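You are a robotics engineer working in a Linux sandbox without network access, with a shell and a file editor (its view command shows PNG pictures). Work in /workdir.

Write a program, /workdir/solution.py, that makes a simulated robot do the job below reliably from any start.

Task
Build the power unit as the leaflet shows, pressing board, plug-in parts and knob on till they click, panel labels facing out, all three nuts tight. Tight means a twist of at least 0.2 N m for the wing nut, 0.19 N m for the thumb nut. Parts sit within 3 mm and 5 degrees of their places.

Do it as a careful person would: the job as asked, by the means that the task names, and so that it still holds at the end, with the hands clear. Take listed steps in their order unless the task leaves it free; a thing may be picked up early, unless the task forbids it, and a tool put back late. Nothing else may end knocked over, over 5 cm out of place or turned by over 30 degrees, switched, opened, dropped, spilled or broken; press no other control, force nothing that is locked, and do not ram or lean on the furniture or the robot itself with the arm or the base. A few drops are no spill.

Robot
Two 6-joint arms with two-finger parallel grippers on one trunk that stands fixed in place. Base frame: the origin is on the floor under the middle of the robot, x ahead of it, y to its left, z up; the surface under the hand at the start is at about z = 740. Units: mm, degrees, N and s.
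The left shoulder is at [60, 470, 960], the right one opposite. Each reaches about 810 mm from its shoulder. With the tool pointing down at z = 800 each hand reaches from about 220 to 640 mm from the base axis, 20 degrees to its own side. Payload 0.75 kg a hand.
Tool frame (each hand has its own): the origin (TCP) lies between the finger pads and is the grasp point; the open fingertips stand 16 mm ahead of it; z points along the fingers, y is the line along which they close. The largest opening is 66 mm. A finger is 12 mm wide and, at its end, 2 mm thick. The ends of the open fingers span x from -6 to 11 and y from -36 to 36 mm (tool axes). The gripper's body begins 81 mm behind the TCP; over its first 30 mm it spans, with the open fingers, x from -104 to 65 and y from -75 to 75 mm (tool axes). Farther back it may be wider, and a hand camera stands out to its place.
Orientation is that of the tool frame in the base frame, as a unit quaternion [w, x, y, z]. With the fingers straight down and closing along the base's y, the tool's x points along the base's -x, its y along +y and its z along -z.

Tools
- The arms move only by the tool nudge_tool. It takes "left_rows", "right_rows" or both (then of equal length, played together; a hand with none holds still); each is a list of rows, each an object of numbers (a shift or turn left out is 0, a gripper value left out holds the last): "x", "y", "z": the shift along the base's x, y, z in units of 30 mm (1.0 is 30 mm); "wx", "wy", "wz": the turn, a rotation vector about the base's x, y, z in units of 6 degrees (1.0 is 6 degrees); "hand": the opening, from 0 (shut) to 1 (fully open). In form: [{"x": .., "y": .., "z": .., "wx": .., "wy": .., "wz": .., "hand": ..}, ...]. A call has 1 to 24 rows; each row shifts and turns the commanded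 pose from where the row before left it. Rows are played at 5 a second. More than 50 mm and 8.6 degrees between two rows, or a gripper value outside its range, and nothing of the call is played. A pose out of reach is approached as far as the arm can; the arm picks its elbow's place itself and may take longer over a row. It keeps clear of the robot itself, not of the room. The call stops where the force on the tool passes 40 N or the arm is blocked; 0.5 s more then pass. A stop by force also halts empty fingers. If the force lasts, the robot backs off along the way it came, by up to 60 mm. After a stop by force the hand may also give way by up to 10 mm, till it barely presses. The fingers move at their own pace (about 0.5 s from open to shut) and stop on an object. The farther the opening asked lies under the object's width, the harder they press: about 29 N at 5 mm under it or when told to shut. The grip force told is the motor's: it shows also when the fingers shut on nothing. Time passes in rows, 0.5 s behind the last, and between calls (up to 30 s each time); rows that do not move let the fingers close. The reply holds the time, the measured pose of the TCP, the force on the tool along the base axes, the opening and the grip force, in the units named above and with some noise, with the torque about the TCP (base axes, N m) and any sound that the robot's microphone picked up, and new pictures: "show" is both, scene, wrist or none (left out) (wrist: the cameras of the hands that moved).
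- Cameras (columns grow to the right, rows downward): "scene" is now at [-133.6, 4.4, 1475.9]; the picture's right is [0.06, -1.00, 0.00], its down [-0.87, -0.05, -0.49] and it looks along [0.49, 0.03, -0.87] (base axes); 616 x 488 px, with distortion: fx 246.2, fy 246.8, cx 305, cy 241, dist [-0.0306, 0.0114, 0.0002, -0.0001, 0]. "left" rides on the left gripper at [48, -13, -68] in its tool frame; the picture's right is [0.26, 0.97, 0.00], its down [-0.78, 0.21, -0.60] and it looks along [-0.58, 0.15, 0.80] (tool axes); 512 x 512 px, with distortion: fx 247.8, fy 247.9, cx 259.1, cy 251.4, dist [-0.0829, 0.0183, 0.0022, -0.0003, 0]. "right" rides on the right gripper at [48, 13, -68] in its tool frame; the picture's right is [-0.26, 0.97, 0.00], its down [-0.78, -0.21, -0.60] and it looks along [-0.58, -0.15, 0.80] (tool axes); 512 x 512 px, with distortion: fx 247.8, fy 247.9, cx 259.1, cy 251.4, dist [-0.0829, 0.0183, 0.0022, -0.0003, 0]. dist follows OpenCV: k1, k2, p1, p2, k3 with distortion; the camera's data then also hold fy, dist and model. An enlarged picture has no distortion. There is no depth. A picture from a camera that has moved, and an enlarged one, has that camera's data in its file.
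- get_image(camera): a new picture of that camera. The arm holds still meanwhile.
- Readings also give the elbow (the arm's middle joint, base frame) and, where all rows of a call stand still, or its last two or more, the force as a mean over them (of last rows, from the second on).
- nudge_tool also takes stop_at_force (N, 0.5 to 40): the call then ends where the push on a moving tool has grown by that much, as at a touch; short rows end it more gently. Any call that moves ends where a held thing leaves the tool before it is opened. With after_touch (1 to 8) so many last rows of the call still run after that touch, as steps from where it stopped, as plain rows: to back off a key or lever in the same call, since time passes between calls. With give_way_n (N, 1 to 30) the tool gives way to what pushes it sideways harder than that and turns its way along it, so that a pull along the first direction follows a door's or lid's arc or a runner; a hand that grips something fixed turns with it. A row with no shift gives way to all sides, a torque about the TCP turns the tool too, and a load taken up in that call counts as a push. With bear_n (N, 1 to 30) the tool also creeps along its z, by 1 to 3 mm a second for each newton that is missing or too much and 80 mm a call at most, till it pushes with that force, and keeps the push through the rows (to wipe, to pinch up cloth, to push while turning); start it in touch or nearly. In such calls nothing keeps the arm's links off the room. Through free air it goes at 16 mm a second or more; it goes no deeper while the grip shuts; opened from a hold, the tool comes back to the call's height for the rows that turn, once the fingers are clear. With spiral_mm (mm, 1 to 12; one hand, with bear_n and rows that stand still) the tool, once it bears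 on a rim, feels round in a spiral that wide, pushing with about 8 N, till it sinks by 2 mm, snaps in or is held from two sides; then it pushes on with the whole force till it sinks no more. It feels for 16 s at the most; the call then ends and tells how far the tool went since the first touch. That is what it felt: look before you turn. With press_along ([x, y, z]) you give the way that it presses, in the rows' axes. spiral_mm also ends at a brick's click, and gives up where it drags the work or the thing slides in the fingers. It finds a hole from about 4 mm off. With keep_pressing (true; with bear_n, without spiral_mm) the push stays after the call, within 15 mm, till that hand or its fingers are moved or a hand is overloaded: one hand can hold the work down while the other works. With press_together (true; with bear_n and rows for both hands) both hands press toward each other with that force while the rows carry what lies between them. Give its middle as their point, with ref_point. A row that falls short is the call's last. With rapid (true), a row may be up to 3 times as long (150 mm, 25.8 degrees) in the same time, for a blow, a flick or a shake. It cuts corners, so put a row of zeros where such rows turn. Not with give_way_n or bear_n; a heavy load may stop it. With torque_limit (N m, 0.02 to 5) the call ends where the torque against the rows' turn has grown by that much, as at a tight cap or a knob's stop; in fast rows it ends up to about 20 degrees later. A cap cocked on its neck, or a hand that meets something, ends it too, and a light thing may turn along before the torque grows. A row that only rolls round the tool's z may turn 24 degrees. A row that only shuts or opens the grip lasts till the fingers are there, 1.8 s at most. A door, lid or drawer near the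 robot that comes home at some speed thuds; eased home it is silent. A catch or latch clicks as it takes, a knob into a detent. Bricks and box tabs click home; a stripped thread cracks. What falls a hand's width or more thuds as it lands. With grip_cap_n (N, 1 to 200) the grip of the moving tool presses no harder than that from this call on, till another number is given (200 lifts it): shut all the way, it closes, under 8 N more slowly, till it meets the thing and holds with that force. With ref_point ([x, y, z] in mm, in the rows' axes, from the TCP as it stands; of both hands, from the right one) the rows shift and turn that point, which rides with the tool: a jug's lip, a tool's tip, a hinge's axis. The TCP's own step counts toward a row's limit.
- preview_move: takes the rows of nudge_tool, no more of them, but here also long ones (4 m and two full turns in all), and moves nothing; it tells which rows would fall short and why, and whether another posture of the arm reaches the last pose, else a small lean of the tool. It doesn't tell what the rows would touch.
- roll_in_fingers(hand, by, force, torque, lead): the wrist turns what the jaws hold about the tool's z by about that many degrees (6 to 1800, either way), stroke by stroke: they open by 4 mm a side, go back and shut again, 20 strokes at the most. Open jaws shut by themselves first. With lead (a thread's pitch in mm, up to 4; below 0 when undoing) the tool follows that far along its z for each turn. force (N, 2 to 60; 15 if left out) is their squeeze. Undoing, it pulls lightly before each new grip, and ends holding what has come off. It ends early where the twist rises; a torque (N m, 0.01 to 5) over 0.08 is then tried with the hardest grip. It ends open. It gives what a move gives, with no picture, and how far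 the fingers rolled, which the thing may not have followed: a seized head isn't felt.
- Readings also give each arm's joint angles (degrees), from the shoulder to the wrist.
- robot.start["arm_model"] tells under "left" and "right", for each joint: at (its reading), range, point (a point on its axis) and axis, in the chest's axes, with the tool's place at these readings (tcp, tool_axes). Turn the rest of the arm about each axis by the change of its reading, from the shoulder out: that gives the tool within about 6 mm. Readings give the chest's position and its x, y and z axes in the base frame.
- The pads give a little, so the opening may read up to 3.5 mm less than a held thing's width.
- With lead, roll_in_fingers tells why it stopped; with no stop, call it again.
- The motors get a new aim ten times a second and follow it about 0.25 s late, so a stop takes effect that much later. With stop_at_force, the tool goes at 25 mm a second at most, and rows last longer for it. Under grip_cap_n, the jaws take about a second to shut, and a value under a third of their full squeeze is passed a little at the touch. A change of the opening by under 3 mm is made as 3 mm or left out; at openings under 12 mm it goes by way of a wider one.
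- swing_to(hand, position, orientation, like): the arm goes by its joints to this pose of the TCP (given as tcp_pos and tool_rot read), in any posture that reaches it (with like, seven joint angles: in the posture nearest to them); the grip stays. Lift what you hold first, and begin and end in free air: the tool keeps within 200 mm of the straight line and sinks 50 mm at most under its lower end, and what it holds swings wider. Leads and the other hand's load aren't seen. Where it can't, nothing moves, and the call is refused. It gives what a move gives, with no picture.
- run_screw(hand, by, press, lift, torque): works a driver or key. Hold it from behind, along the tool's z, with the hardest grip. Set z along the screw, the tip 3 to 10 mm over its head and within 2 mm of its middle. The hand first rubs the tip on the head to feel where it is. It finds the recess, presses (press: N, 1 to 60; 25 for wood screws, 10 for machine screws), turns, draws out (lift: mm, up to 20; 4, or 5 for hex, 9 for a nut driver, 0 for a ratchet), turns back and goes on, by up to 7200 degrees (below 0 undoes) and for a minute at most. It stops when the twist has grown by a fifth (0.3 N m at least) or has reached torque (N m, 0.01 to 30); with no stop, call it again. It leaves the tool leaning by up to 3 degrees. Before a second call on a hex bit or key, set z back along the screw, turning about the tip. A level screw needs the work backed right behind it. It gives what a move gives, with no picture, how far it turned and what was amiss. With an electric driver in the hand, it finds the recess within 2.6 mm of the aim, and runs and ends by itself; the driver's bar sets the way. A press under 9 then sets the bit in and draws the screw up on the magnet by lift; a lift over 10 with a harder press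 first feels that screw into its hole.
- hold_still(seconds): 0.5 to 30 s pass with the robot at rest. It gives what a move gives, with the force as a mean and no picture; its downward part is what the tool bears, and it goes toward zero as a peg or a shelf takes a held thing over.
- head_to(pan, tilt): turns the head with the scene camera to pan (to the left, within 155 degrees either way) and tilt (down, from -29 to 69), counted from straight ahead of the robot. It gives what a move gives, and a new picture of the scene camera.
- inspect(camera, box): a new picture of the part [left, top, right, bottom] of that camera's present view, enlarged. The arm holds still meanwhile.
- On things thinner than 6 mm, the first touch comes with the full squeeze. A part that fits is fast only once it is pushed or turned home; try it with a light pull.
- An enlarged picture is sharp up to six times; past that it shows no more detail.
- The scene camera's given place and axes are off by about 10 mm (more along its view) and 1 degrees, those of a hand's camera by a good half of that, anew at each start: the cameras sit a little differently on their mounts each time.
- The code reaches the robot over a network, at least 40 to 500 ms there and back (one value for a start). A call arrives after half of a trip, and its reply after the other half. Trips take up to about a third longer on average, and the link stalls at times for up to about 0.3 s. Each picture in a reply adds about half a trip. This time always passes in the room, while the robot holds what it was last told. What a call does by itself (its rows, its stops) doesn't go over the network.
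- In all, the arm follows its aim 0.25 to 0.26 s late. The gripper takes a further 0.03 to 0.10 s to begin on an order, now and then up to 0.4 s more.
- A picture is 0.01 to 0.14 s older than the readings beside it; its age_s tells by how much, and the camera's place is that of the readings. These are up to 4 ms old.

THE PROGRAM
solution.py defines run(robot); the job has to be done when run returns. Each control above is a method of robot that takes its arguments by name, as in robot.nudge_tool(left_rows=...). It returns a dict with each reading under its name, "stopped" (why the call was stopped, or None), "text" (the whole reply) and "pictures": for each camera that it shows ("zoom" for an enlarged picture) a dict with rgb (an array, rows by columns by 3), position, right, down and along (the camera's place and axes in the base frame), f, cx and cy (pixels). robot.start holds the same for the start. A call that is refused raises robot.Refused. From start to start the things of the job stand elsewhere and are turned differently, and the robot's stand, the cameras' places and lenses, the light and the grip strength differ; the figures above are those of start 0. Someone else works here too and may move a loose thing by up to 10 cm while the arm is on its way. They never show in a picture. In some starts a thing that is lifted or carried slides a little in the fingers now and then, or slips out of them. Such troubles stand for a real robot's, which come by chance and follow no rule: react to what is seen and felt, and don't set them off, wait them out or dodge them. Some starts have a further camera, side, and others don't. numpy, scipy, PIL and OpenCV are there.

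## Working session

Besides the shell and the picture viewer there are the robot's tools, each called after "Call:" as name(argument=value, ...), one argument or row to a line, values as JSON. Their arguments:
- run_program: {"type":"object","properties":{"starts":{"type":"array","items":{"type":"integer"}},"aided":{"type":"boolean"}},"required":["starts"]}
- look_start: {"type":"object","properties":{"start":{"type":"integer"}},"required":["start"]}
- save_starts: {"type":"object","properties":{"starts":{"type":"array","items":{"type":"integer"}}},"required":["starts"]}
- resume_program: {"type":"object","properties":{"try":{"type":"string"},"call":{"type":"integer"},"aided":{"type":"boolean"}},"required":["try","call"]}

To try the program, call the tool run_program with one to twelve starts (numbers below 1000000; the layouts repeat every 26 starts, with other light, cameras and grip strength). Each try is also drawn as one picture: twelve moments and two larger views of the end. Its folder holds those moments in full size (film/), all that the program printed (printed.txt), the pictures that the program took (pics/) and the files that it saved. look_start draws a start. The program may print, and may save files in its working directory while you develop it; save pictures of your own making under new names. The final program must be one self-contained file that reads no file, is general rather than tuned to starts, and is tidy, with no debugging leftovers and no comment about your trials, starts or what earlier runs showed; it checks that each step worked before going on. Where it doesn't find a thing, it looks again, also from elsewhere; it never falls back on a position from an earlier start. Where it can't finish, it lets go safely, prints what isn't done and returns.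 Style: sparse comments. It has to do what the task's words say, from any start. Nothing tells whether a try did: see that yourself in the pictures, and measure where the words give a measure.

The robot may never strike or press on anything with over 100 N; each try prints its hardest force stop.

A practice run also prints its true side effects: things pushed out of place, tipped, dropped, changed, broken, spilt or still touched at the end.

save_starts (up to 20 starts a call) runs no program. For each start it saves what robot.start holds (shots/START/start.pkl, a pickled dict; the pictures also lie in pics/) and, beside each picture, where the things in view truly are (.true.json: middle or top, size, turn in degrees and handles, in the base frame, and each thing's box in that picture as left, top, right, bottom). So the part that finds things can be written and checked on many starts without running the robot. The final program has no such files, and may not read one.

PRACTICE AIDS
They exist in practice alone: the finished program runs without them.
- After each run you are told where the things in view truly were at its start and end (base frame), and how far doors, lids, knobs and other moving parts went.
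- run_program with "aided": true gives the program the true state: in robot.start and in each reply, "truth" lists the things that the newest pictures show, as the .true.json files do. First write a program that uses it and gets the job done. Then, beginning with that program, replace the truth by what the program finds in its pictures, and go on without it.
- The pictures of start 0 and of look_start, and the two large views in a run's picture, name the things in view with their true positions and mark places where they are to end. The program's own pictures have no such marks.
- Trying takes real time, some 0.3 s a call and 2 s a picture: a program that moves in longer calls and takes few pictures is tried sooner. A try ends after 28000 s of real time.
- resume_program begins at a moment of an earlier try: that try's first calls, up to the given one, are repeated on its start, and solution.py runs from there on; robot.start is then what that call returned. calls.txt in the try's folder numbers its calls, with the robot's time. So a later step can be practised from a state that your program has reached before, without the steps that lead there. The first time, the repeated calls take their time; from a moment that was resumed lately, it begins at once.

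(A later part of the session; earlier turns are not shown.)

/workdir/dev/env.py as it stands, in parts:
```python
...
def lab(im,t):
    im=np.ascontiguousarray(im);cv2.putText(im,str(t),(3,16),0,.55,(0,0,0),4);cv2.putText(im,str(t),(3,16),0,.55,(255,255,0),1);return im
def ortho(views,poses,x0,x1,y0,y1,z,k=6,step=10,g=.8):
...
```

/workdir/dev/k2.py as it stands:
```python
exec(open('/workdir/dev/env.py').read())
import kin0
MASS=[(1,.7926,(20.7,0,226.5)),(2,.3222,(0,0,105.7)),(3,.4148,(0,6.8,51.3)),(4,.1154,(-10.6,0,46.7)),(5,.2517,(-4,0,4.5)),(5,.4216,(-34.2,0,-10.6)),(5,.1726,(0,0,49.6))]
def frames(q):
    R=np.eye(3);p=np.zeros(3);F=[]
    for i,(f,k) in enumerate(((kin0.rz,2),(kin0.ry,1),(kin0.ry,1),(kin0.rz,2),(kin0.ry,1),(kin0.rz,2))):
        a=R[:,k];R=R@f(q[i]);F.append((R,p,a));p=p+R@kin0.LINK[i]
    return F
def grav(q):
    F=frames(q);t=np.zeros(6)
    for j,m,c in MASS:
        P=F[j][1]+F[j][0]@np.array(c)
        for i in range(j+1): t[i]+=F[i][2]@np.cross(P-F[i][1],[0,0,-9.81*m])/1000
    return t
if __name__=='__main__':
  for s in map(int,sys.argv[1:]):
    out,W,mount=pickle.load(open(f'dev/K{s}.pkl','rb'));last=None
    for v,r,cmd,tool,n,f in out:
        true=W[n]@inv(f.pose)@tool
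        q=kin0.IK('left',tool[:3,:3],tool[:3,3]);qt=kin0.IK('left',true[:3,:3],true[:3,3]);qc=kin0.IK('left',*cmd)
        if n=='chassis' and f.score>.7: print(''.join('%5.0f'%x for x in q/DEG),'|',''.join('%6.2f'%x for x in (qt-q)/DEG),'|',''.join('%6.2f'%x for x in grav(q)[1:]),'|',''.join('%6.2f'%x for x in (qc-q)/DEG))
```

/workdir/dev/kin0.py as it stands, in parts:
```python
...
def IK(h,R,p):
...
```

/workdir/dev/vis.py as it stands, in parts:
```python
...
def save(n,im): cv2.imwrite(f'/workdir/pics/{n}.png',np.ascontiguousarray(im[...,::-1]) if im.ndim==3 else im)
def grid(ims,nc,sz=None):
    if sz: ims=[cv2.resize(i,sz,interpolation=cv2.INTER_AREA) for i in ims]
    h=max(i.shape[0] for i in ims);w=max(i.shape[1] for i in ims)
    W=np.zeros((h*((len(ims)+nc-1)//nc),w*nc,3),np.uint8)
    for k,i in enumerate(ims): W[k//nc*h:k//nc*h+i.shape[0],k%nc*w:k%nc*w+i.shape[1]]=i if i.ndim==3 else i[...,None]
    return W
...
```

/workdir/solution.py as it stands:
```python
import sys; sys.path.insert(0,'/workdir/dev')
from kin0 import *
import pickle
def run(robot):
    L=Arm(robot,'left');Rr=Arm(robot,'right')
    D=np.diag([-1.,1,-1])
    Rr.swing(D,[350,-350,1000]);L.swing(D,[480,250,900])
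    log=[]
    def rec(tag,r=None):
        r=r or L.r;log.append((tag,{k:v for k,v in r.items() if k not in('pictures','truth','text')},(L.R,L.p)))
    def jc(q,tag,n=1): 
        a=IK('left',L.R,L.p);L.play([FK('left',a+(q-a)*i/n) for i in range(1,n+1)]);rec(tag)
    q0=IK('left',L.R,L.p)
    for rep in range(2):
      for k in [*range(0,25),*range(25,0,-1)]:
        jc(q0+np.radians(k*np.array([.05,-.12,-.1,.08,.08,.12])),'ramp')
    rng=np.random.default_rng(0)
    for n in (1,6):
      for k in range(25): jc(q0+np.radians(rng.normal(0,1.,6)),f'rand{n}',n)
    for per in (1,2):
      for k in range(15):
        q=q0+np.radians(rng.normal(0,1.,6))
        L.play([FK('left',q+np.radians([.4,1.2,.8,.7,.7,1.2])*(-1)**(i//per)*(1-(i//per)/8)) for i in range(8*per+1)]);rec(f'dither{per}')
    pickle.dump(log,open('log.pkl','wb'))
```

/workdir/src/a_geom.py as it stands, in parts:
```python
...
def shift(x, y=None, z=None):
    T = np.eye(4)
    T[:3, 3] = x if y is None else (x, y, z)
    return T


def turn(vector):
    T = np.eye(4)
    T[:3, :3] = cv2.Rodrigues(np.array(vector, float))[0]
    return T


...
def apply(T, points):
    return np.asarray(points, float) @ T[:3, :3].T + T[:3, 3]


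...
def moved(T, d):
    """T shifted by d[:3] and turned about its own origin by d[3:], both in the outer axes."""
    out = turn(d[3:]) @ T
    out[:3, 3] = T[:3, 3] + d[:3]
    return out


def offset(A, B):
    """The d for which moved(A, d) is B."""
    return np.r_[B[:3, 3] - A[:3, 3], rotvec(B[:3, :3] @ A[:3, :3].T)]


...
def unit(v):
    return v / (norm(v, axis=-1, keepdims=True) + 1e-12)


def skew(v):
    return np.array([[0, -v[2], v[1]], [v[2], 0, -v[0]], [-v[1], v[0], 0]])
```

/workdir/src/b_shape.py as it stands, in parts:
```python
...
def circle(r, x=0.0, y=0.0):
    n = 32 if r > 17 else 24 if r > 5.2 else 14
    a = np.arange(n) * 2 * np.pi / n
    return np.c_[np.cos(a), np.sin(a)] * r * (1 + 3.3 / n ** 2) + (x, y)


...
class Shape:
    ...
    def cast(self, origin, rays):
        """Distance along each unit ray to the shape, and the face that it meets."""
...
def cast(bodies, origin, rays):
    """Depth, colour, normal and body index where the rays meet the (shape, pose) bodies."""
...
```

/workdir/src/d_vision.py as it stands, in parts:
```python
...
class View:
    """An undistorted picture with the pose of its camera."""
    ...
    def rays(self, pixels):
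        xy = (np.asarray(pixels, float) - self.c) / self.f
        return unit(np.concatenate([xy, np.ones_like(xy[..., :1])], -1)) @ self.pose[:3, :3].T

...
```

View /workdir/pics/c1.png

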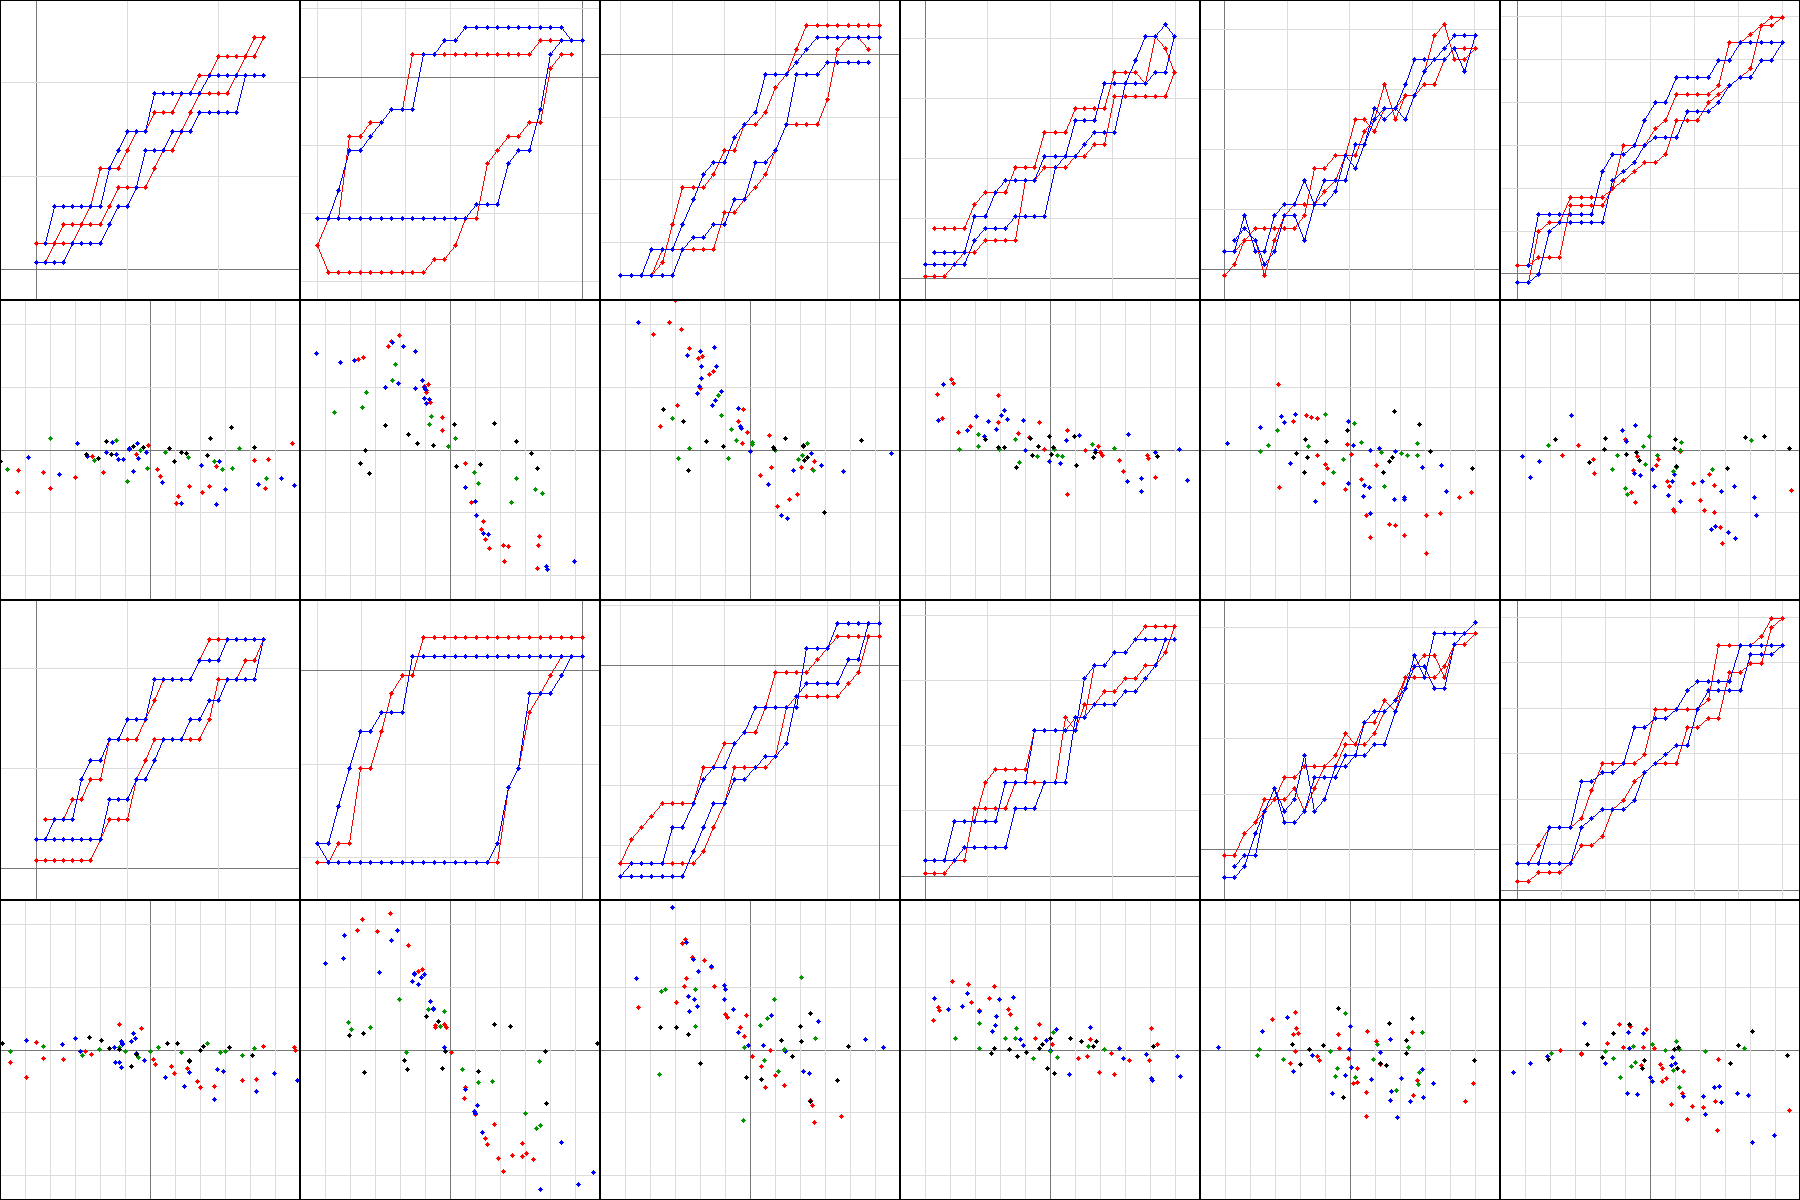

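```bash
cd /workdir && cat > dev/s4.py <<'E'
__name__='x';exec(open('/workdir/dev/k2.py').read())
log=pickle.load(open('runs/012_start18/log.pkl','rb'))
C=np.array([kin0.IK('left',*e[2]) for e in log])/DEG
A=np.array([e[1]['left_joint angles'] for e in log])[:,[0,1,3,4,5,6]]*[-1,1,1,-1,1,-1]
for i in [*range(13,26),*range(63,76)]: print(i,A[i]-C[i],log[i][1]['left_tcp_pos']-log[i][2][1],log[i][1]['time'])
log=pickle.load(open('runs/011_start18/log.pkl','rb'))
C=np.array([kin0.IK('left',*e[2]) for e in log])/DEG
A=np.array([e[1]['left_joint angles'] for e in log])[:,[0,1,3,4,5,6]]*[-1,1,1,-1,1,-1]
for i in [*range(64,96)]: print(i,(C[i]-C[65])[4:],A[i]-C[65],log[i][1]['left_tcp_pos']-log[i][2][1])
E
python dev/s4.py
```

```text
13 [-0.1   1.75  0.72 -0.14 -0.04 -0.21] [ -4.63   1.24 -18.29] 14.8
14 [-0.05  1.87  0.62 -0.22  0.08 -0.23] [ -5.2    0.86 -18.7 ] 15.7
15 [-0.1   1.99  0.72 -0.2   0.1   0.05] [ -5.58   1.49 -20.22] 16.5
16 [-0.05  2.11  0.62 -0.28  0.32 -0.07] [ -5.84   1.   -20.73] 17.3
17 [-0.    1.83  0.62 -0.26 -0.06 -0.19] [ -4.6    0.92 -18.65] 18.2
18 [ 0.05  1.95  0.72 -0.34  0.06 -0.11] [ -4.96   1.53 -20.07] 19.1
19 [-0.    1.97  0.82 -0.02 -0.02 -0.13] [ -4.61   2.14 -20.69] 19.9
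20 [-0.05  2.09  0.62 -0.1   0.1  -0.15] [ -4.46   1.05 -20.21] 20.7
21 [-0.1   2.11  0.42 -0.18  0.32 -0.17] [ -4.5    0.55 -19.84] 21.6
22 [-0.05  2.23  0.42 -0.26  0.34 -0.19] [ -4.74   1.25 -21.36] 22.4
23 [-0.    1.75  0.52 -0.34 -0.04  0.19] [ -3.67   0.35 -17.59] 23.3
24 [-0.05  1.87  0.62 -0.42 -0.12  0.07] [ -4.1    0.14 -18.82] 24.1
25 [-0.    1.79  0.72 -0.3  -0.1   0.05] [ -4.22   1.23 -18.95] 25.0
63 [-0.    1.85  0.72 -0.14 -0.14  0.09] [ -4.13   1.94 -18.69] 57.8
64 [-0.05  1.87  0.72 -0.12 -0.02 -0.03] [ -5.     1.96 -19.9 ] 58.6
65 [-0.    1.99  0.62 -0.2   0.2  -0.15] [ -5.48   1.59 -20.02] 59.5
66 [-0.05  1.71  0.72 -0.18  0.02  0.03] [ -5.04   1.1  -17.43] 60.5
67 [-0.1   1.83  0.72 -0.16  0.04 -0.09] [ -5.1    1.42 -18.65] 61.3
68 [-0.05  1.95  0.62 -0.24  0.16 -0.21] [ -5.06   0.83 -19.27] 62.2
69 [-0.1   1.97  0.52 -0.32  0.28 -0.23] [ -5.21   0.44 -19.19] 63.0
70 [-0.15  1.99  0.42 -0.    0.2  -0.15] [ -4.26   0.65 -18.61] 63.9
71 [-0.2   2.01  0.52 -0.08  0.12 -0.17] [ -4.8    0.35 -19.24] 64.8
72 [-0.25  2.13  0.62 -0.16  0.04 -0.29] [ -5.24   0.05 -20.66] 65.6
73 [-0.1   1.95  0.52 -0.14  0.06 -0.21] [ -3.97   0.25 -18.89] 66.5
74 [-0.15  1.87  0.62 -0.22 -0.22 -0.33] [ -3.6   -0.66 -18.42] 67.3
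75 [-0.2   1.99  0.72  0.   -0.   -0.25] [ -4.62   0.83 -19.95] 68.2
64 [0.8 0. ] [-0.01  0.5   0.18 -0.2   0.79  0.26] [-2.71  0.43 -3.65]
65 [0. 0.] [-0.01  0.5   0.18 -0.1   0.09  0.26] [-3.27  0.53 -3.62]
66 [-0.2 -0. ] [-0.01  0.5   0.18 -0.1   0.09  0.26] [-3.96  0.63 -3.64]
67 [-0.4 -0. ] [-0.01  0.5   0.18  0.    0.09  0.26] [-4.65  0.73 -3.66]
68 [-0.6 -0. ] [-0.01  0.5   0.18  0.   -0.01  0.16] [-5.04  0.73 -3.69]
69 [-0.8 -0. ] [-0.01  0.5   0.18  0.1  -0.81 -0.04] [-2.63  0.33 -3.62]
70 [-1.  0.] [-0.01  0.5   0.18  0.1  -0.81 -0.04] [-3.32  0.43 -3.65]
71 [-1.2  0. ] [-0.01  0.5   0.18  0.1  -1.31 -0.04] [-2.6   0.33 -3.58]
72 [-1.4 -0. ] [-0.01  0.5   0.18  0.1  -1.31 -0.04] [-3.29  0.43 -3.62]
73 [-1.2  0. ] [-0.01  0.5   0.18  0.1  -1.31 -0.04] [-2.6   0.33 -3.48]
74 [-1.  0.] [-0.01  0.5   0.18  0.1  -1.31  0.06] [-2.22  0.23 -3.65]
75 [-0.8 -0. ] [-0.01  0.5   0.18  0.1  -0.81  0.06] [-3.23  0.53 -3.82]
76 [-0.6 -0. ] [-0.01  0.5   0.18  0.1  -0.81  0.06] [-2.54  0.43 -3.79]
77 [-0.4 -0. ] [-0.01  0.5   0.18  0.1  -0.81  0.06] [-1.85  0.33 -3.76]
78 [-0.2 -0. ] [-0.01  0.5   0.18  0.1  -0.11  0.06] [-3.26  0.53 -3.64]
79 [0. 0.] [-0.01  0.5   0.18  0.1  -0.11  0.06] [-2.57  0.43 -3.62]
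80 [0.  1.2] [-0.01  0.5   0.18  0.3  -0.01  0.56] [-2.97  0.93 -3.62]
81 [0. 0.] [-0.01  0.5   0.18  0.   -0.01  0.66] [-2.97  0.73 -3.62]
82 [ 0.  -0.3] [ 0.09  0.5   0.18 -0.3  -0.01  0.46] [-2.97  0.63 -3.62]
83 [ 0.  -0.6] [ 0.09  0.5   0.18 -0.3  -0.01  0.46] [-2.97  0.63 -3.62]
84 [ 0.  -0.9] [ 0.09  0.5   0.18  0.    0.19 -0.84] [-3.57  0.93 -3.72]
85 [ 0.  -1.2] [ 0.09  0.5   0.18  0.    0.19 -0.84] [-3.57  0.93 -3.72]
86 [ 0.  -1.5] [ 0.09  0.5   0.18  0.   -0.01 -1.04] [-2.97  1.23 -3.72]
87 [ 0.  -1.8] [ 0.09  0.5   0.18 -0.3  -0.01 -1.04] [-3.07  0.73 -3.72]
88 [ 0.  -2.1] [ 0.09  0.5   0.18  0.    0.19 -1.74] [-3.87  1.33 -3.82]
89 [ 0.  -1.8] [ 0.09  0.5   0.18  0.    0.19 -1.74] [-3.87  1.33 -3.82]
90 [ 0.  -1.5] [ 0.09  0.5   0.18  0.   -0.11 -1.34] [-3.07  0.93 -3.72]
91 [ 0.  -1.2] [ 0.09  0.5   0.18  0.   -0.11 -1.24] [-2.97  0.93 -3.72]
92 [ 0.  -0.9] [-0.11  0.5   0.18  0.2   0.09 -1.34] [-3.37  0.73 -3.72]
93 [ 0.  -0.6] [-0.01  0.5   0.18 -0.1   0.09 -0.34] [-3.37  0.53 -3.72]
94 [ 0.  -0.3] [ 0.09  0.5   0.18 -0.1   0.09 -0.34] [-3.47  0.73 -3.82]
95 [0. 0.] [ 0.09  0.5   0.18  0.2  -0.11  0.06] [-2.67  1.23 -3.82]
```

```bash
cd /workdir && python - <<'E'
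s=open('solution.py').read();a=s.index('    for rep in');b=s.index('    pickle.dump')
s=s[:a]+'''    d=np.radians([1,3,2,2,2,3])
    for k in range(7): jc(q0-d,'x',3);jc(q0,'same',5)
    for k in range(6): jc(q0+1e-4*(k%2),'tiny')
    for k in range(12): jc(q0-d,'x',3);jc(q0+np.radians([0,0,0,0,0,.1*k]),'roll',5)
    for k in range(12): jc(q0-d,'x',3);jc(q0+np.radians([.03*k,0,0,0,0,0]),'waist',5)
    for k in range(20): jc(q0+np.radians([0,0,0,0,0,2*k]),'roll2')
'''+s[b:]
open('solution.py','w').write(s)
E
cat > dev/s5.py <<'E'
__name__='x';exec(open('/workdir/dev/k2.py').read())
log=pickle.load(open(sys.argv[1]+'/log.pkl','rb'))
C=np.array([kin0.IK('left',*e[2]) for e in log])/DEG
A=np.array([e[1]['left_joint angles'] for e in log])[:,[0,1,3,4,5,6]]*[-1,1,1,-1,1,-1]
for i,e in enumerate(log):
    if e[0]!='x': print(e[0],A[i]-C[i],(e[1]['left_tcp_pos']-e[2][1]).round(1))
E
```

```text
(no output)
```

Call:
run_program(
  starts=[18],
  aided=true,
)

```text
start 18: the program ran to its end; ended at 117 s after 90 calls; force stops 0; side effects: none; picture: runs/013_start18/film.png
truly, at the start (base frame, mm): unit chassis middle [485.0, 267.0, 781.0], turned -83.0 degrees; white transformer seat middle [249.0, 358.0, 747.0], turned 154.0 degrees; ring transformer middle [286.0, 263.0, 755.0], turned -88.0 degrees; clamp disc middle [205.0, -28.0, 744.0], turned 129.0 degrees; case fan middle [617.0, -126.0, 765.0], turned 140.0 degrees; white front panel middle [490.0, 555.0, 775.0], turned -90.0 degrees; black rear panel middle [530.0, 555.0, 775.0], turned -90.0 degrees; unit lid middle [332.0, 626.0, 753.0], turned 112.0 degrees; main board middle [491.0, 15.0, 752.0], turned -84.0 degrees; blue capacitor middle [303.0, 119.0, 752.0], turned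 -13.0 degrees; blue capacitor middle [371.0, 19.0, 752.0], turned -64.0 degrees; yellow choke middle [543.0, -244.0, 751.0], turned -172.0 degrees; red relay middle [304.0, -66.0, 751.0], turned -142.0 degrees; black heat sink middle [600.0, 26.0, 756.0], turned -86.0 degrees; white fuse middle [276.0, 25.0, 755.0], turned -90.0 degrees; white fuse middle [312.0, 25.0, 755.0], turned -90.0 degrees
truly, at the end (base frame, mm): unit chassis middle [485.0, 267.0, 781.0], turned -83.0 degrees; white transformer seat middle [249.0, 358.0, 747.0], turned 154.0 degrees; ring transformer middle [286.0, 263.0, 755.0], turned -88.0 degrees; clamp disc middle [205.0, -28.0, 744.0], turned 129.0 degrees; case fan middle [617.0, -126.0, 765.0], turned 140.0 degrees; white front panel middle [490.0, 555.0, 775.0], turned -90.0 degrees; black rear panel middle [530.0, 555.0, 775.0], turned -90.0 degrees; unit lid middle [332.0, 626.0, 753.0], turned 112.0 degrees; main board middle [491.0, 15.0, 752.0], turned -84.0 degrees; blue capacitor middle [303.0, 119.0, 752.0], turned -13.0 degrees; blue capacitor middle [371.0, 19.0, 752.0], turned -64.0 degrees; yellow choke middle [543.0, -244.0, 751.0], turned -172.0 degrees; red relay middle [304.0, -66.0, 751.0], turned -142.0 degrees; black heat sink middle [600.0, 26.0, 756.0], turned -86.0 degrees; white fuse middle [276.0, 25.0, 755.0], turned -90.0 degrees; white fuse middle [312.0, 25.0, 755.0], turned -90.0 degrees
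```

```bash
cd /workdir && python dev/s5.py runs/013_start18
```

```text
same [-0.15  0.39 -0.18 -0.2   0.1  -0.05] [-0.6 -1.5 -2.4]
same [ 0.05  0.19  0.12 -0.4  -0.1  -0.15] [-0.9 -0.5 -2.2]
same [-0.15  0.19 -0.08 -0.2   0.1  -0.15] [-1.1 -1.4 -1.3]
same [-0.25  0.39 -0.18 -0.1   0.1  -0.25] [-0.7 -2.2 -2.1]
same [-0.15  0.29 -0.18 -0.4   0.1  -0.15] [-1.2 -2.4 -1.4]
same [-0.15  0.39 -0.48 -0.3   0.3  -0.05] [-0.4 -2.5 -0.9]
same [-0.25  0.19  0.02 -0.3  -0.   -0.15] [-1.5 -2.2 -2. ]
tiny [-0.25  0.19  0.02 -0.3  -0.   -0.15] [-1.7 -2.1 -2.2]
tiny [-0.26  0.18  0.01 -0.31 -0.01 -0.16] [-1.7 -2.2 -2.1]
tiny [-0.25  0.19  0.02 -0.3  -0.   -0.15] [-1.7 -2.1 -2.2]
tiny [-0.26  0.18  0.01 -0.31 -0.01 -0.16] [-1.7 -2.2 -2.1]
tiny [-0.25  0.19  0.02 -0.3  -0.   -0.15] [-1.7 -2.1 -2.2]
tiny [-0.16  0.28  0.01 -0.31 -0.01 -0.06] [-1.9 -1.6 -2.8]
roll [-0.05  0.49 -0.48 -0.4   0.1  -0.15] [ 0.3 -2.5 -1.7]
roll [-0.25  0.39 -0.28 -0.1   0.1  -0.05] [-0.5 -2.8 -1.4]
roll [-0.15  0.39 -0.18 -0.3   0.2   0.05] [-0.9 -1.8 -2.2]
roll [-0.25  0.19 -0.18 -0.1   0.2  -0.05] [-1.2 -2.  -1.3]
roll [-0.15  0.39 -0.28 -0.4   0.3   0.05] [-1.1 -2.5 -1.8]
roll [-0.25  0.69 -0.78 -0.2   0.5  -0.05] [ 0.1 -3.1 -1.4]
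roll [-0.15  0.49 -0.38 -0.3   0.1   0.05] [-0.2 -2.5 -2.2]
roll [-0.15  0.29 -0.18 -0.4  -0.   -0.05] [-0.7 -2.8 -1.1]
roll [-0.25  0.29 -0.18 -0.3   0.2   0.05] [-1.4 -2.5 -0.9]
roll [-0.25  0.39 -0.28 -0.4   0.3   0.05] [-1.1 -3.  -1.4]
roll [-0.25  0.69 -0.68 -0.3   0.5   0.15] [-0.5 -3.2 -2.2]
roll [-0.15  0.39 -0.38 -0.3   0.2  -0.15] [-0.5 -2.6 -1.8]
waist [-0.35  0.39 -0.58 -0.2   0.4   0.05] [-0.2 -3.6 -0.4]
waist [-0.28  0.49 -0.68 -0.3   0.4  -0.25] [-0.1 -4.  -0.5]
waist [-0.31  0.49 -0.58 -0.2   0.5  -0.05] [-0.8 -3.3 -1. ]
waist [-0.34  0.19  0.02 -0.2   0.2  -0.25] [-2.4 -2.8 -1.5]
waist [-0.37  0.49 -0.58 -0.3   0.3   0.05] [-0.6 -3.9 -1.3]
waist [-0.3   0.29 -0.28 -0.3   0.4   0.15] [-1.8 -2.9 -0.7]
waist [-0.23  0.39 -0.88 -0.2   0.7  -0.25] [ 0.3 -3.4  1.2]
waist [-0.36  0.49 -0.68 -0.1   0.5  -0.25] [-0.2 -3.4 -0.5]
waist [-0.29  0.29 -0.68 -0.3   0.6  -0.05] [-0.2 -3.5  1.1]
waist [-0.12  0.39 -0.68 -0.4   0.7   0.35] [-0.4 -2.6  0. ]
waist [-0.25  0.29 -0.58 -0.5   0.7   0.05] [-1.1 -3.1  0.5]
waist [-0.18  0.49 -0.88 -0.5   0.7   0.15] [-0.4 -3.4  0.6]
roll2 [-0.05  0.49 -0.68 -0.2   0.7   0.15] [ 0.1 -1.1 -0.6]
roll2 [-0.05  0.49 -0.58 -0.2   0.7  -0.15] [-0.4 -1.3 -1.1]
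roll2 [-0.05  0.49 -0.48 -0.2   0.6  -0.15] [-0.9 -1.3 -1.8]
roll2 [-0.05  0.49 -0.38 -0.2   0.5  -0.05] [-1.  -1.2 -2. ]
roll2 [-0.05  0.49 -0.28 -0.2   0.5  -0.05] [-1.2 -0.9 -2.6]
roll2 [-0.05  0.49 -0.28 -0.2   0.5  -0.15] [-1.3 -0.9 -2.6]
roll2 [-0.05  0.49 -0.28 -0.2   0.5  -0.25] [-1.3 -0.9 -2.6]
roll2 [-0.05  0.49 -0.28 -0.2   0.5  -0.15] [-1.3 -0.9 -2.6]
roll2 [-0.05  0.49 -0.28 -0.2   0.5  -0.15] [-1.3 -0.9 -2.6]
roll2 [-0.05  0.49 -0.28 -0.2   0.5   0.05] [-1.3 -0.9 -2.6]
roll2 [-0.05  0.49 -0.28 -0.2   0.5  -0.05] [-1.3 -0.9 -2.6]
roll2 [-0.05  0.49 -0.28 -0.2   0.5  -0.15] [-1.3 -0.9 -2.6]
roll2 [-0.05  0.49 -0.28 -0.2   0.5   0.15] [-1.3 -0.9 -2.6]
roll2 [-0.05  0.49 -0.28 -0.2   0.5   0.05] [-1.3 -0.9 -2.6]
roll2 [-0.05  0.49 -0.28 -0.1   0.7   0.05] [-1.6 -0.4 -2.6]
roll2 [-0.05  0.49 -0.28 -0.1   0.7   0.05] [-1.6 -0.4 -2.7]
roll2 [-0.05  0.49 -0.28 -0.1   0.7   0.05] [-1.6 -0.4 -2.6]
roll2 [-0.05  0.49 -0.28 -0.1   0.7   0.05] [-1.8 -0.2 -2.4]
roll2 [-0.05  0.49 -0.28 -0.1   0.8  -0.15] [-2.1 -0.1 -2.4]
roll2 [-0.05  0.59 -0.28 -0.1   0.9  -0.25] [-2.3  0.  -2.9]
```

```bash
cd /workdir
cat > dev/l1.py <<'E'
exec(open('/workdir/dev/env.py').read())
ims=[]
for s in map(int,sys.argv[1:]):
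    r=pickle.load(open(f'shots/{s}/start.pkl','rb'));v=View(r['pictures']['scene'])
    im=ortho([v],[rz(-90*DEG)],-850,550,120,920,745,k=.45,step=100,g=.9)
    for y in(470,-470): cv2.circle(im,(int((850-y)*.45),int((920-60)*.45)),int(580*.45),(255,255,0),1)
    ims.append(lab(im,f'      start {s}'))
save('c1',grid(ims,3))
E
python dev/l1.py 0 1 2 3 9 10 11 12 13 17 19 20 23 24 25
```

```text
(no output)
```

View /workdir/pics/c1.png

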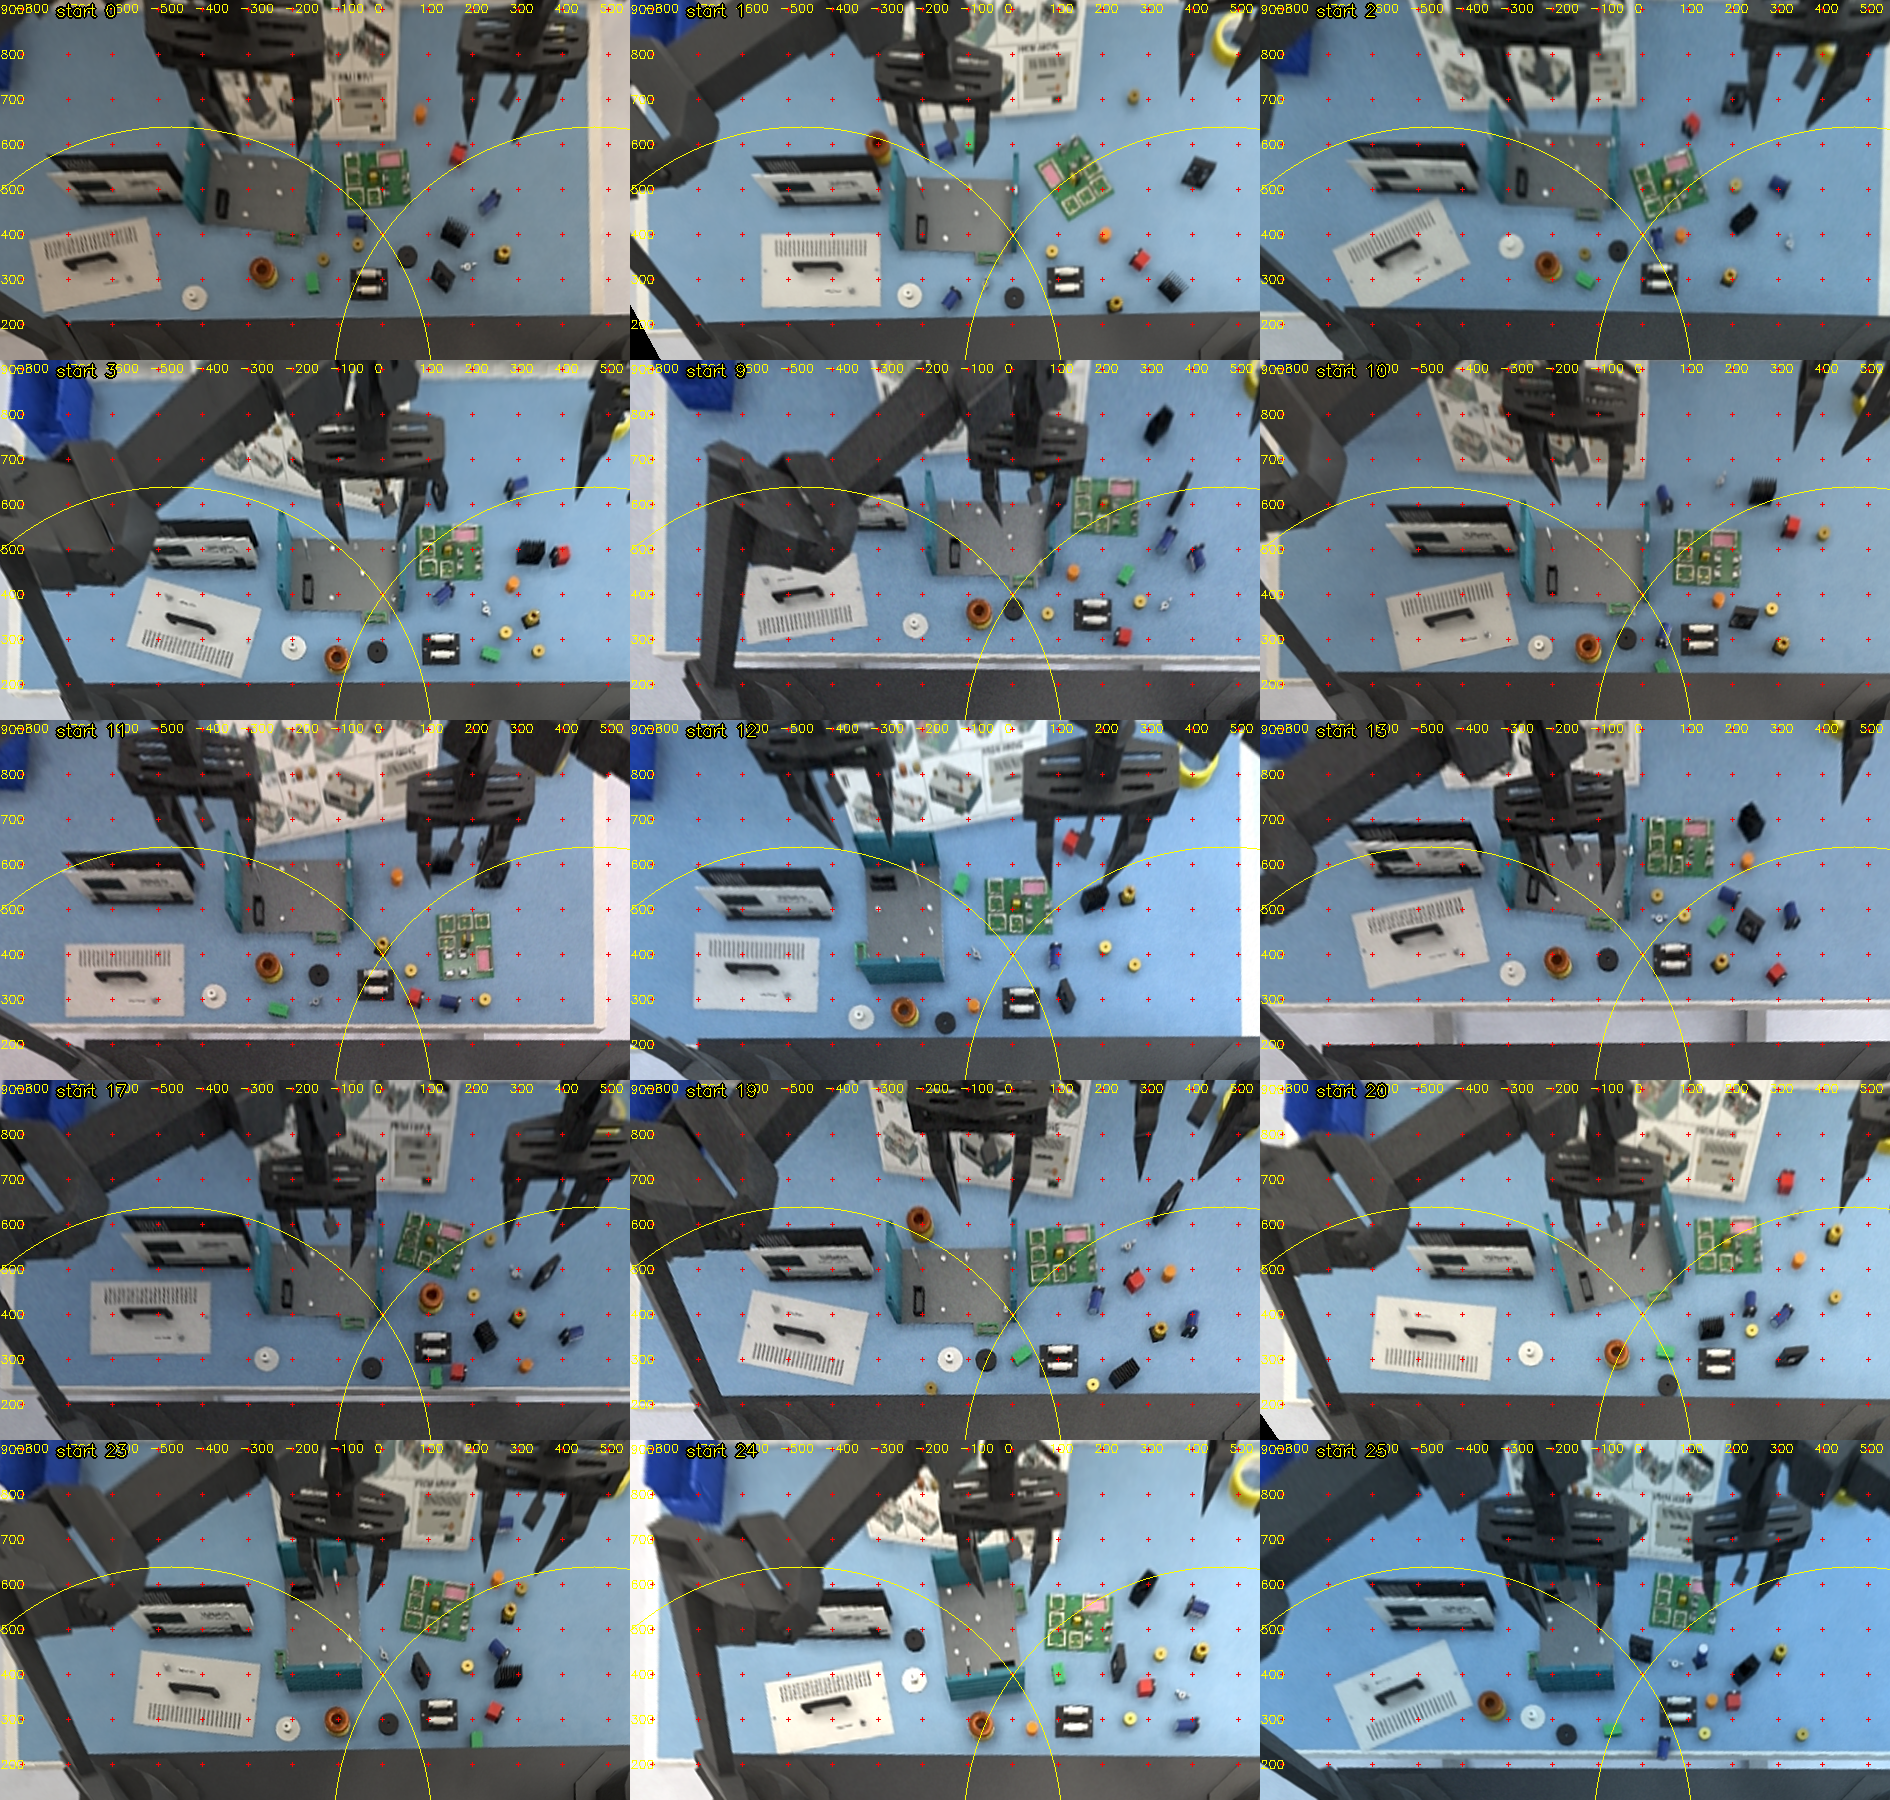

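```bash
cd /workdir
cat > src/e_arm.py <<'E'


# ---------------------------------------------------------------- the arms' geometry

SHOULDERS = {"left": np.array([60.0, 470.0, 960.0]), "right": np.array([60.0, -470.0, 960.0])}
AXES = (2, 1, 1, 2, 1, 2)
LINKS = np.array([(0, 0, 0), (59.55, 0, 300), (0, 0, 200), (0, 0, 100), (0, 0, 104.75), (0, 0, 95)])
UPPER_ARM, FOREARM, HAND = norm(LINKS[1]), 300.0, 199.75
CRANK = np.arctan2(LINKS[1, 0], LINKS[1, 2])
LOWEST = np.array([-170, -60, 24, -120, 12, -172]) * DEG
HIGHEST = np.array([170, 68, 165, 120, 122, 172]) * DEG
WEIGHTS = np.array([0, 7.8, 3.2, 4.1, 1.1, 8.3])
CENTRES = np.array([(0, 0, 0), (21, 0, 226), (0, 0, 106), (0, 7, 51), (-11, 0, 47), (-18, 0, 6)])


def chain(base, q):
    """The frames of the six joints and of the tool."""
    frames, T = [], base
    for axis, angle, link in zip(AXES, q, LINKS):
        frames.append(T @ turn(np.eye(3)[axis] * angle))
        T = frames[-1] @ shift(link)
    return np.array(frames + [T])


def jacobian(frames, point):
    axes = frames[np.arange(6), :3, AXES]
    return np.c_[np.cross(axes, point - frames[:6, :3, 3]), axes].T


def gravity(frames):
    """Torque of the arm's weight on each joint, N mm."""
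    return sum(-w * jacobian(frames, apply(frames[i], c))[2] * (np.arange(6) <= i)
               for i, (w, c) in enumerate(zip(WEIGHTS, CENTRES)) if w)


def joints_for(T):
    """Joint angles for tool poses given from the shoulder; out of reach, the elbow is straight."""
    R = T[..., :3, :3]
    x, y, z = np.moveaxis(T[..., :3, 3] - HAND * R[..., 2], -1, 0)
    waist, r = np.arctan2(y, x), np.hypot(x, y)
    bend = np.arccos(np.clip((r * r + z * z - UPPER_ARM ** 2 - FOREARM ** 2) / (2 * UPPER_ARM * FOREARM), -1, 1))
    lean = np.arctan2(r, z) - np.arctan2(FOREARM * np.sin(bend), UPPER_ARM + FOREARM * np.cos(bend))
    cw, sw = np.cos(waist)[..., None], np.sin(waist)[..., None]
    cp, sp = np.cos(lean + bend)[..., None], np.sin(lean + bend)[..., None]
    out, side = cw * R[..., 0, :] + sw * R[..., 1, :], cw * R[..., 1, :] - sw * R[..., 0, :]
    under, ahead = cp * out - sp * R[..., 2, :], sp * out + cp * R[..., 2, :]
    return np.stack([waist, lean - CRANK, bend + CRANK, np.arctan2(side[..., 2], under[..., 2]),
                     np.arccos(np.clip(ahead[..., 2], -1, 1)), np.arctan2(ahead[..., 1], -ahead[..., 0])], -1)


def slack(q):
    """The angle left to the nearest joint limit."""
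    return np.minimum(q - LOWEST, HIGHEST - q).min(-1)


class Kinematics:
    """Where the tool and its camera truly are for given motor angles. The unknown errors are those of
    the shoulder's seat (6), the camera's mount (6), the joints' zeros (6), sag (6) and runout (12)."""

    SPREAD = np.r_[[1.5] * 3, [0.3 * DEG] * 3, [0.3] * 3, [0.15 * DEG] * 3, np.array([1, 1, 1, 3, 3, 3]) * DEG,
                   np.array([0.01, 0.05, 0.05, 0.2, 0.2, 0.5]) * DEG / 1000, [0.25 * DEG] * 12]

    def __init__(self, side, mount):
        self.shoulder, self.mount, self.errors = shift(SHOULDERS[side]), mount, np.zeros(len(self.SPREAD))

    @property
    def base(self):
        return moved(self.shoulder, self.errors[:6])

    @property
    def eye(self):
        return moved(self.mount, self.errors[6:12])

    def causes(self, q):
        return np.array([np.ones(6), gravity(chain(self.shoulder, q)), np.sin(q), np.cos(q)])

    def bent(self, q):
        return (self.causes(q) * self.errors[12:].reshape(4, 6)).sum(0)

    def tool(self, q):
        return chain(self.base, q + self.bent(q))[-1]

    def rough_joints(self, T):
        return joints_for(inv(self.base) @ T) - self.errors[12:18]

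    def joints(self, T):
        q = self.rough_joints(T)
        return q + self.errors[12:18] - self.bent(q)

    def camera(self, q):
        """The camera's pose, and its motion per error."""
        frames = chain(self.base, q + self.bent(q))
        T = frames[-1] @ self.eye
        J, seat = jacobian(frames, T[:3, 3]), np.eye(6)
        seat[:3, 3:] = -skew(T[:3, 3] - frames[0, :3, 3])
        return T, np.hstack([seat, np.kron(np.eye(2), frames[-1, :3, :3]), *[J * c for c in self.causes(q)]])
E
cat > dev/k11.py <<'E'
exec(open('/workdir/dev/env.py').read())
for s in map(int,sys.argv[1:]):
    out,W,mount=pickle.load(open(f'dev/K{s}.pkl','rb'));K=Kinematics('left',mount)
    t0=time.time();sift=cv2.SIFT_create(700,contrastThreshold=.02);F=[];Q=[joints_for(inv(K.shoulder)@o[3]) for o in out]
    v=out[0][0];Y,X=np.mgrid[0:512:4,0:512:4];m=cast(v.hand,v.pose[:3,3],v.rays(np.c_[X.ravel(),Y.ravel()]))[3].reshape(128,128)<0
    mask=cv2.resize(cv2.erode(m.astype(np.uint8),np.ones((7,7))),(512,512))
    for o in out:
        v=o[0];kp,d=sift.detectAndCompute(cv2.cvtColor(v.rgb,cv2.COLOR_RGB2GRAY),mask);p=np.array([k.pt for k in kp])-.25
        F.append((unit(np.c_[(p-v.c)/v.f,np.ones(len(p))]),np.sqrt(d/d.sum(1,keepdims=True))))
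    M=[]
    for i in range(len(F)):
        for j in range(i):
            S=F[i][1]@F[j][1].T;b=S.argmax(1);a=np.arange(len(b));top=np.partition(S,-2,axis=1)[:,-2:]
            ok=(1-top[:,1]<.5*(1-top[:,0]))&(S.argmax(0)[b]==a)
            M+=[(i,j,*F[i][0][x],*F[j][0][y]) for x,y in zip(a[ok],b[ok])]
    M=np.array(M);I,Jx=M[:,:2].T.astype(int);print(len(M),time.time()-t0)
    for scale in np.array([6,4,2,1,.5,.3,.2,.15,.15,.15])*DEG:
        C=[K.camera(q) for q in Q];T=np.array([c[0] for c in C]);D=np.array([c[1] for c in C])
        a=np.einsum('nij,nj->ni',T[I,:3,:3],M[:,2:5]);b=np.einsum('nij,nj->ni',T[Jx,:3,:3],M[:,5:]);t=T[Jx,:3,3]-T[I,:3,3]
        n=np.cross(a,b);ta,bt=np.cross(t,a),np.cross(b,t);sz=np.sqrt((ta**2).sum(1)+(bt**2).sum(1)+1)[:,None];e=(n*t).sum(1)/sz[:,0]
        dt=n-e[:,None]*(np.cross(a,ta)+np.cross(bt,b))/sz
        A=(np.einsum('ni,nij->nj',np.c_[-dt,np.cross(a,bt)],D[I])+np.einsum('ni,nij->nj',np.c_[dt,np.cross(b,ta)],D[Jx]))/sz*K.SPREAD
        w=.1/scale**2/(1+(e/scale)**2)**2
        K.errors-=K.SPREAD*np.linalg.solve((A*w[:,None]).T@A+np.eye(36),A.T@(w*e)+K.errors/K.SPREAD)
    print('inl',np.mean(abs(e)<.3*DEG),np.median(abs(e))/DEG,time.time()-t0);print((K.errors/np.where(K.SPREAD<.1,DEG,1)*np.where(K.SPREAD<1e-4,1000,1)).reshape(6,6))
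    for n in W:
        d=np.array([offset(W[n],K.camera(q)[0]@inv(o[0].pose)@o[5].pose) for q,o in zip(Q,out) if o[4]==n and o[5].score>.7])*[1,1,1,57.3,57.3,57.3];print(n,np.median(d,0),1.5*np.median(abs(d-np.median(d,0)),0))
E
python dev/k11.py 18 8 4
```

```text
14584 3.9632980823516846
inl 0.6636725178277565 0.07634192725833663 4.589219808578491
[[ 0.    0.    0.    0.01 -0.01  0.01]
 [-0.14  0.13  0.05  0.09 -0.19 -0.02]
 [ 0.1  -0.1  -0.08  0.57  1.79  1.62]
 [ 0.   -0.   -0.01 -0.08 -0.06 -0.22]
 [-0.03  0.02 -0.02  0.03 -0.01  0.01]
 [ 0.07 -0.12 -0.03  0.03 -0.01 -0.02]]
chassis [-2.99  3.1   2.97 -0.04 -0.25  0.21] [0.24 0.15 0.15 0.15 0.1  0.05]
lid [-5.29  1.99  2.72  0.05 -0.31  0.4 ] [0.27 0.09 0.14 0.04 0.08 0.04]
board [-0.6   3.33  2.37 -0.05 -0.55  0.67] [0.05 0.09 0.26 0.24 0.12 0.02]
13284 4.168718576431274
inl 0.6711833785004516 0.06431159869846463 4.706876754760742
[[ 0.    0.    0.   -0.01 -0.01 -0.  ]
 [-0.2   0.02  0.07  0.07 -0.11  0.02]
 [-0.04  0.2   0.53 -0.09 -1.    3.19]
 [ 0.    0.    0.   -0.05 -0.04 -0.02]
 [ 0.02 -0.01  0.02  0.08  0.08  0.  ]
 [-0.01 -0.04 -0.02 -0.02  0.05 -0.01]]
chassis [-2.28 -0.41 -3.37 -0.06  0.5   0.34] [0.16 0.19 0.18 0.15 0.1  0.02]
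lid [-0.81 -0.46 -2.19  0.08  0.44 -0.1 ] [0.24 0.14 0.11 0.03 0.15 0.07]
board [-2.01 -1.09 -4.4   0.08  0.37 -0.13] [0.07 0.34 0.42 0.16 0.11 0.07]
12978 3.981273651123047
inl 0.686392356295269 0.07780499873921025 4.5443947315216064
[[ 0.    0.    0.   -0.   -0.01 -0.01]
 [ 0.06  0.11  0.05  0.06 -0.28 -0.02]
 [-0.11  0.22 -0.52  4.73  1.4   4.51]
 [ 0.    0.01 -0.01 -0.03 -0.03 -0.2 ]
 [-0.14 -0.   -0.09 -0.03  0.12  0.02]
 [-0.1  -0.   -0.1  -0.02  0.04 -0.06]]
chassis [ 6.59 12.27  3.74 -0.37 -0.09  1.85] [0.39 0.19 0.33 0.18 0.1  0.12]
lid [-1.67  9.66  2.33 -0.2  -0.13  1.06] [0.14 0.28 0.27 0.07 0.29 0.01]
board [11.97 12.87  4.86 -0.02  0.06  0.96] [0.22 0.27 0.32 0.21 0.13 0.02]
```

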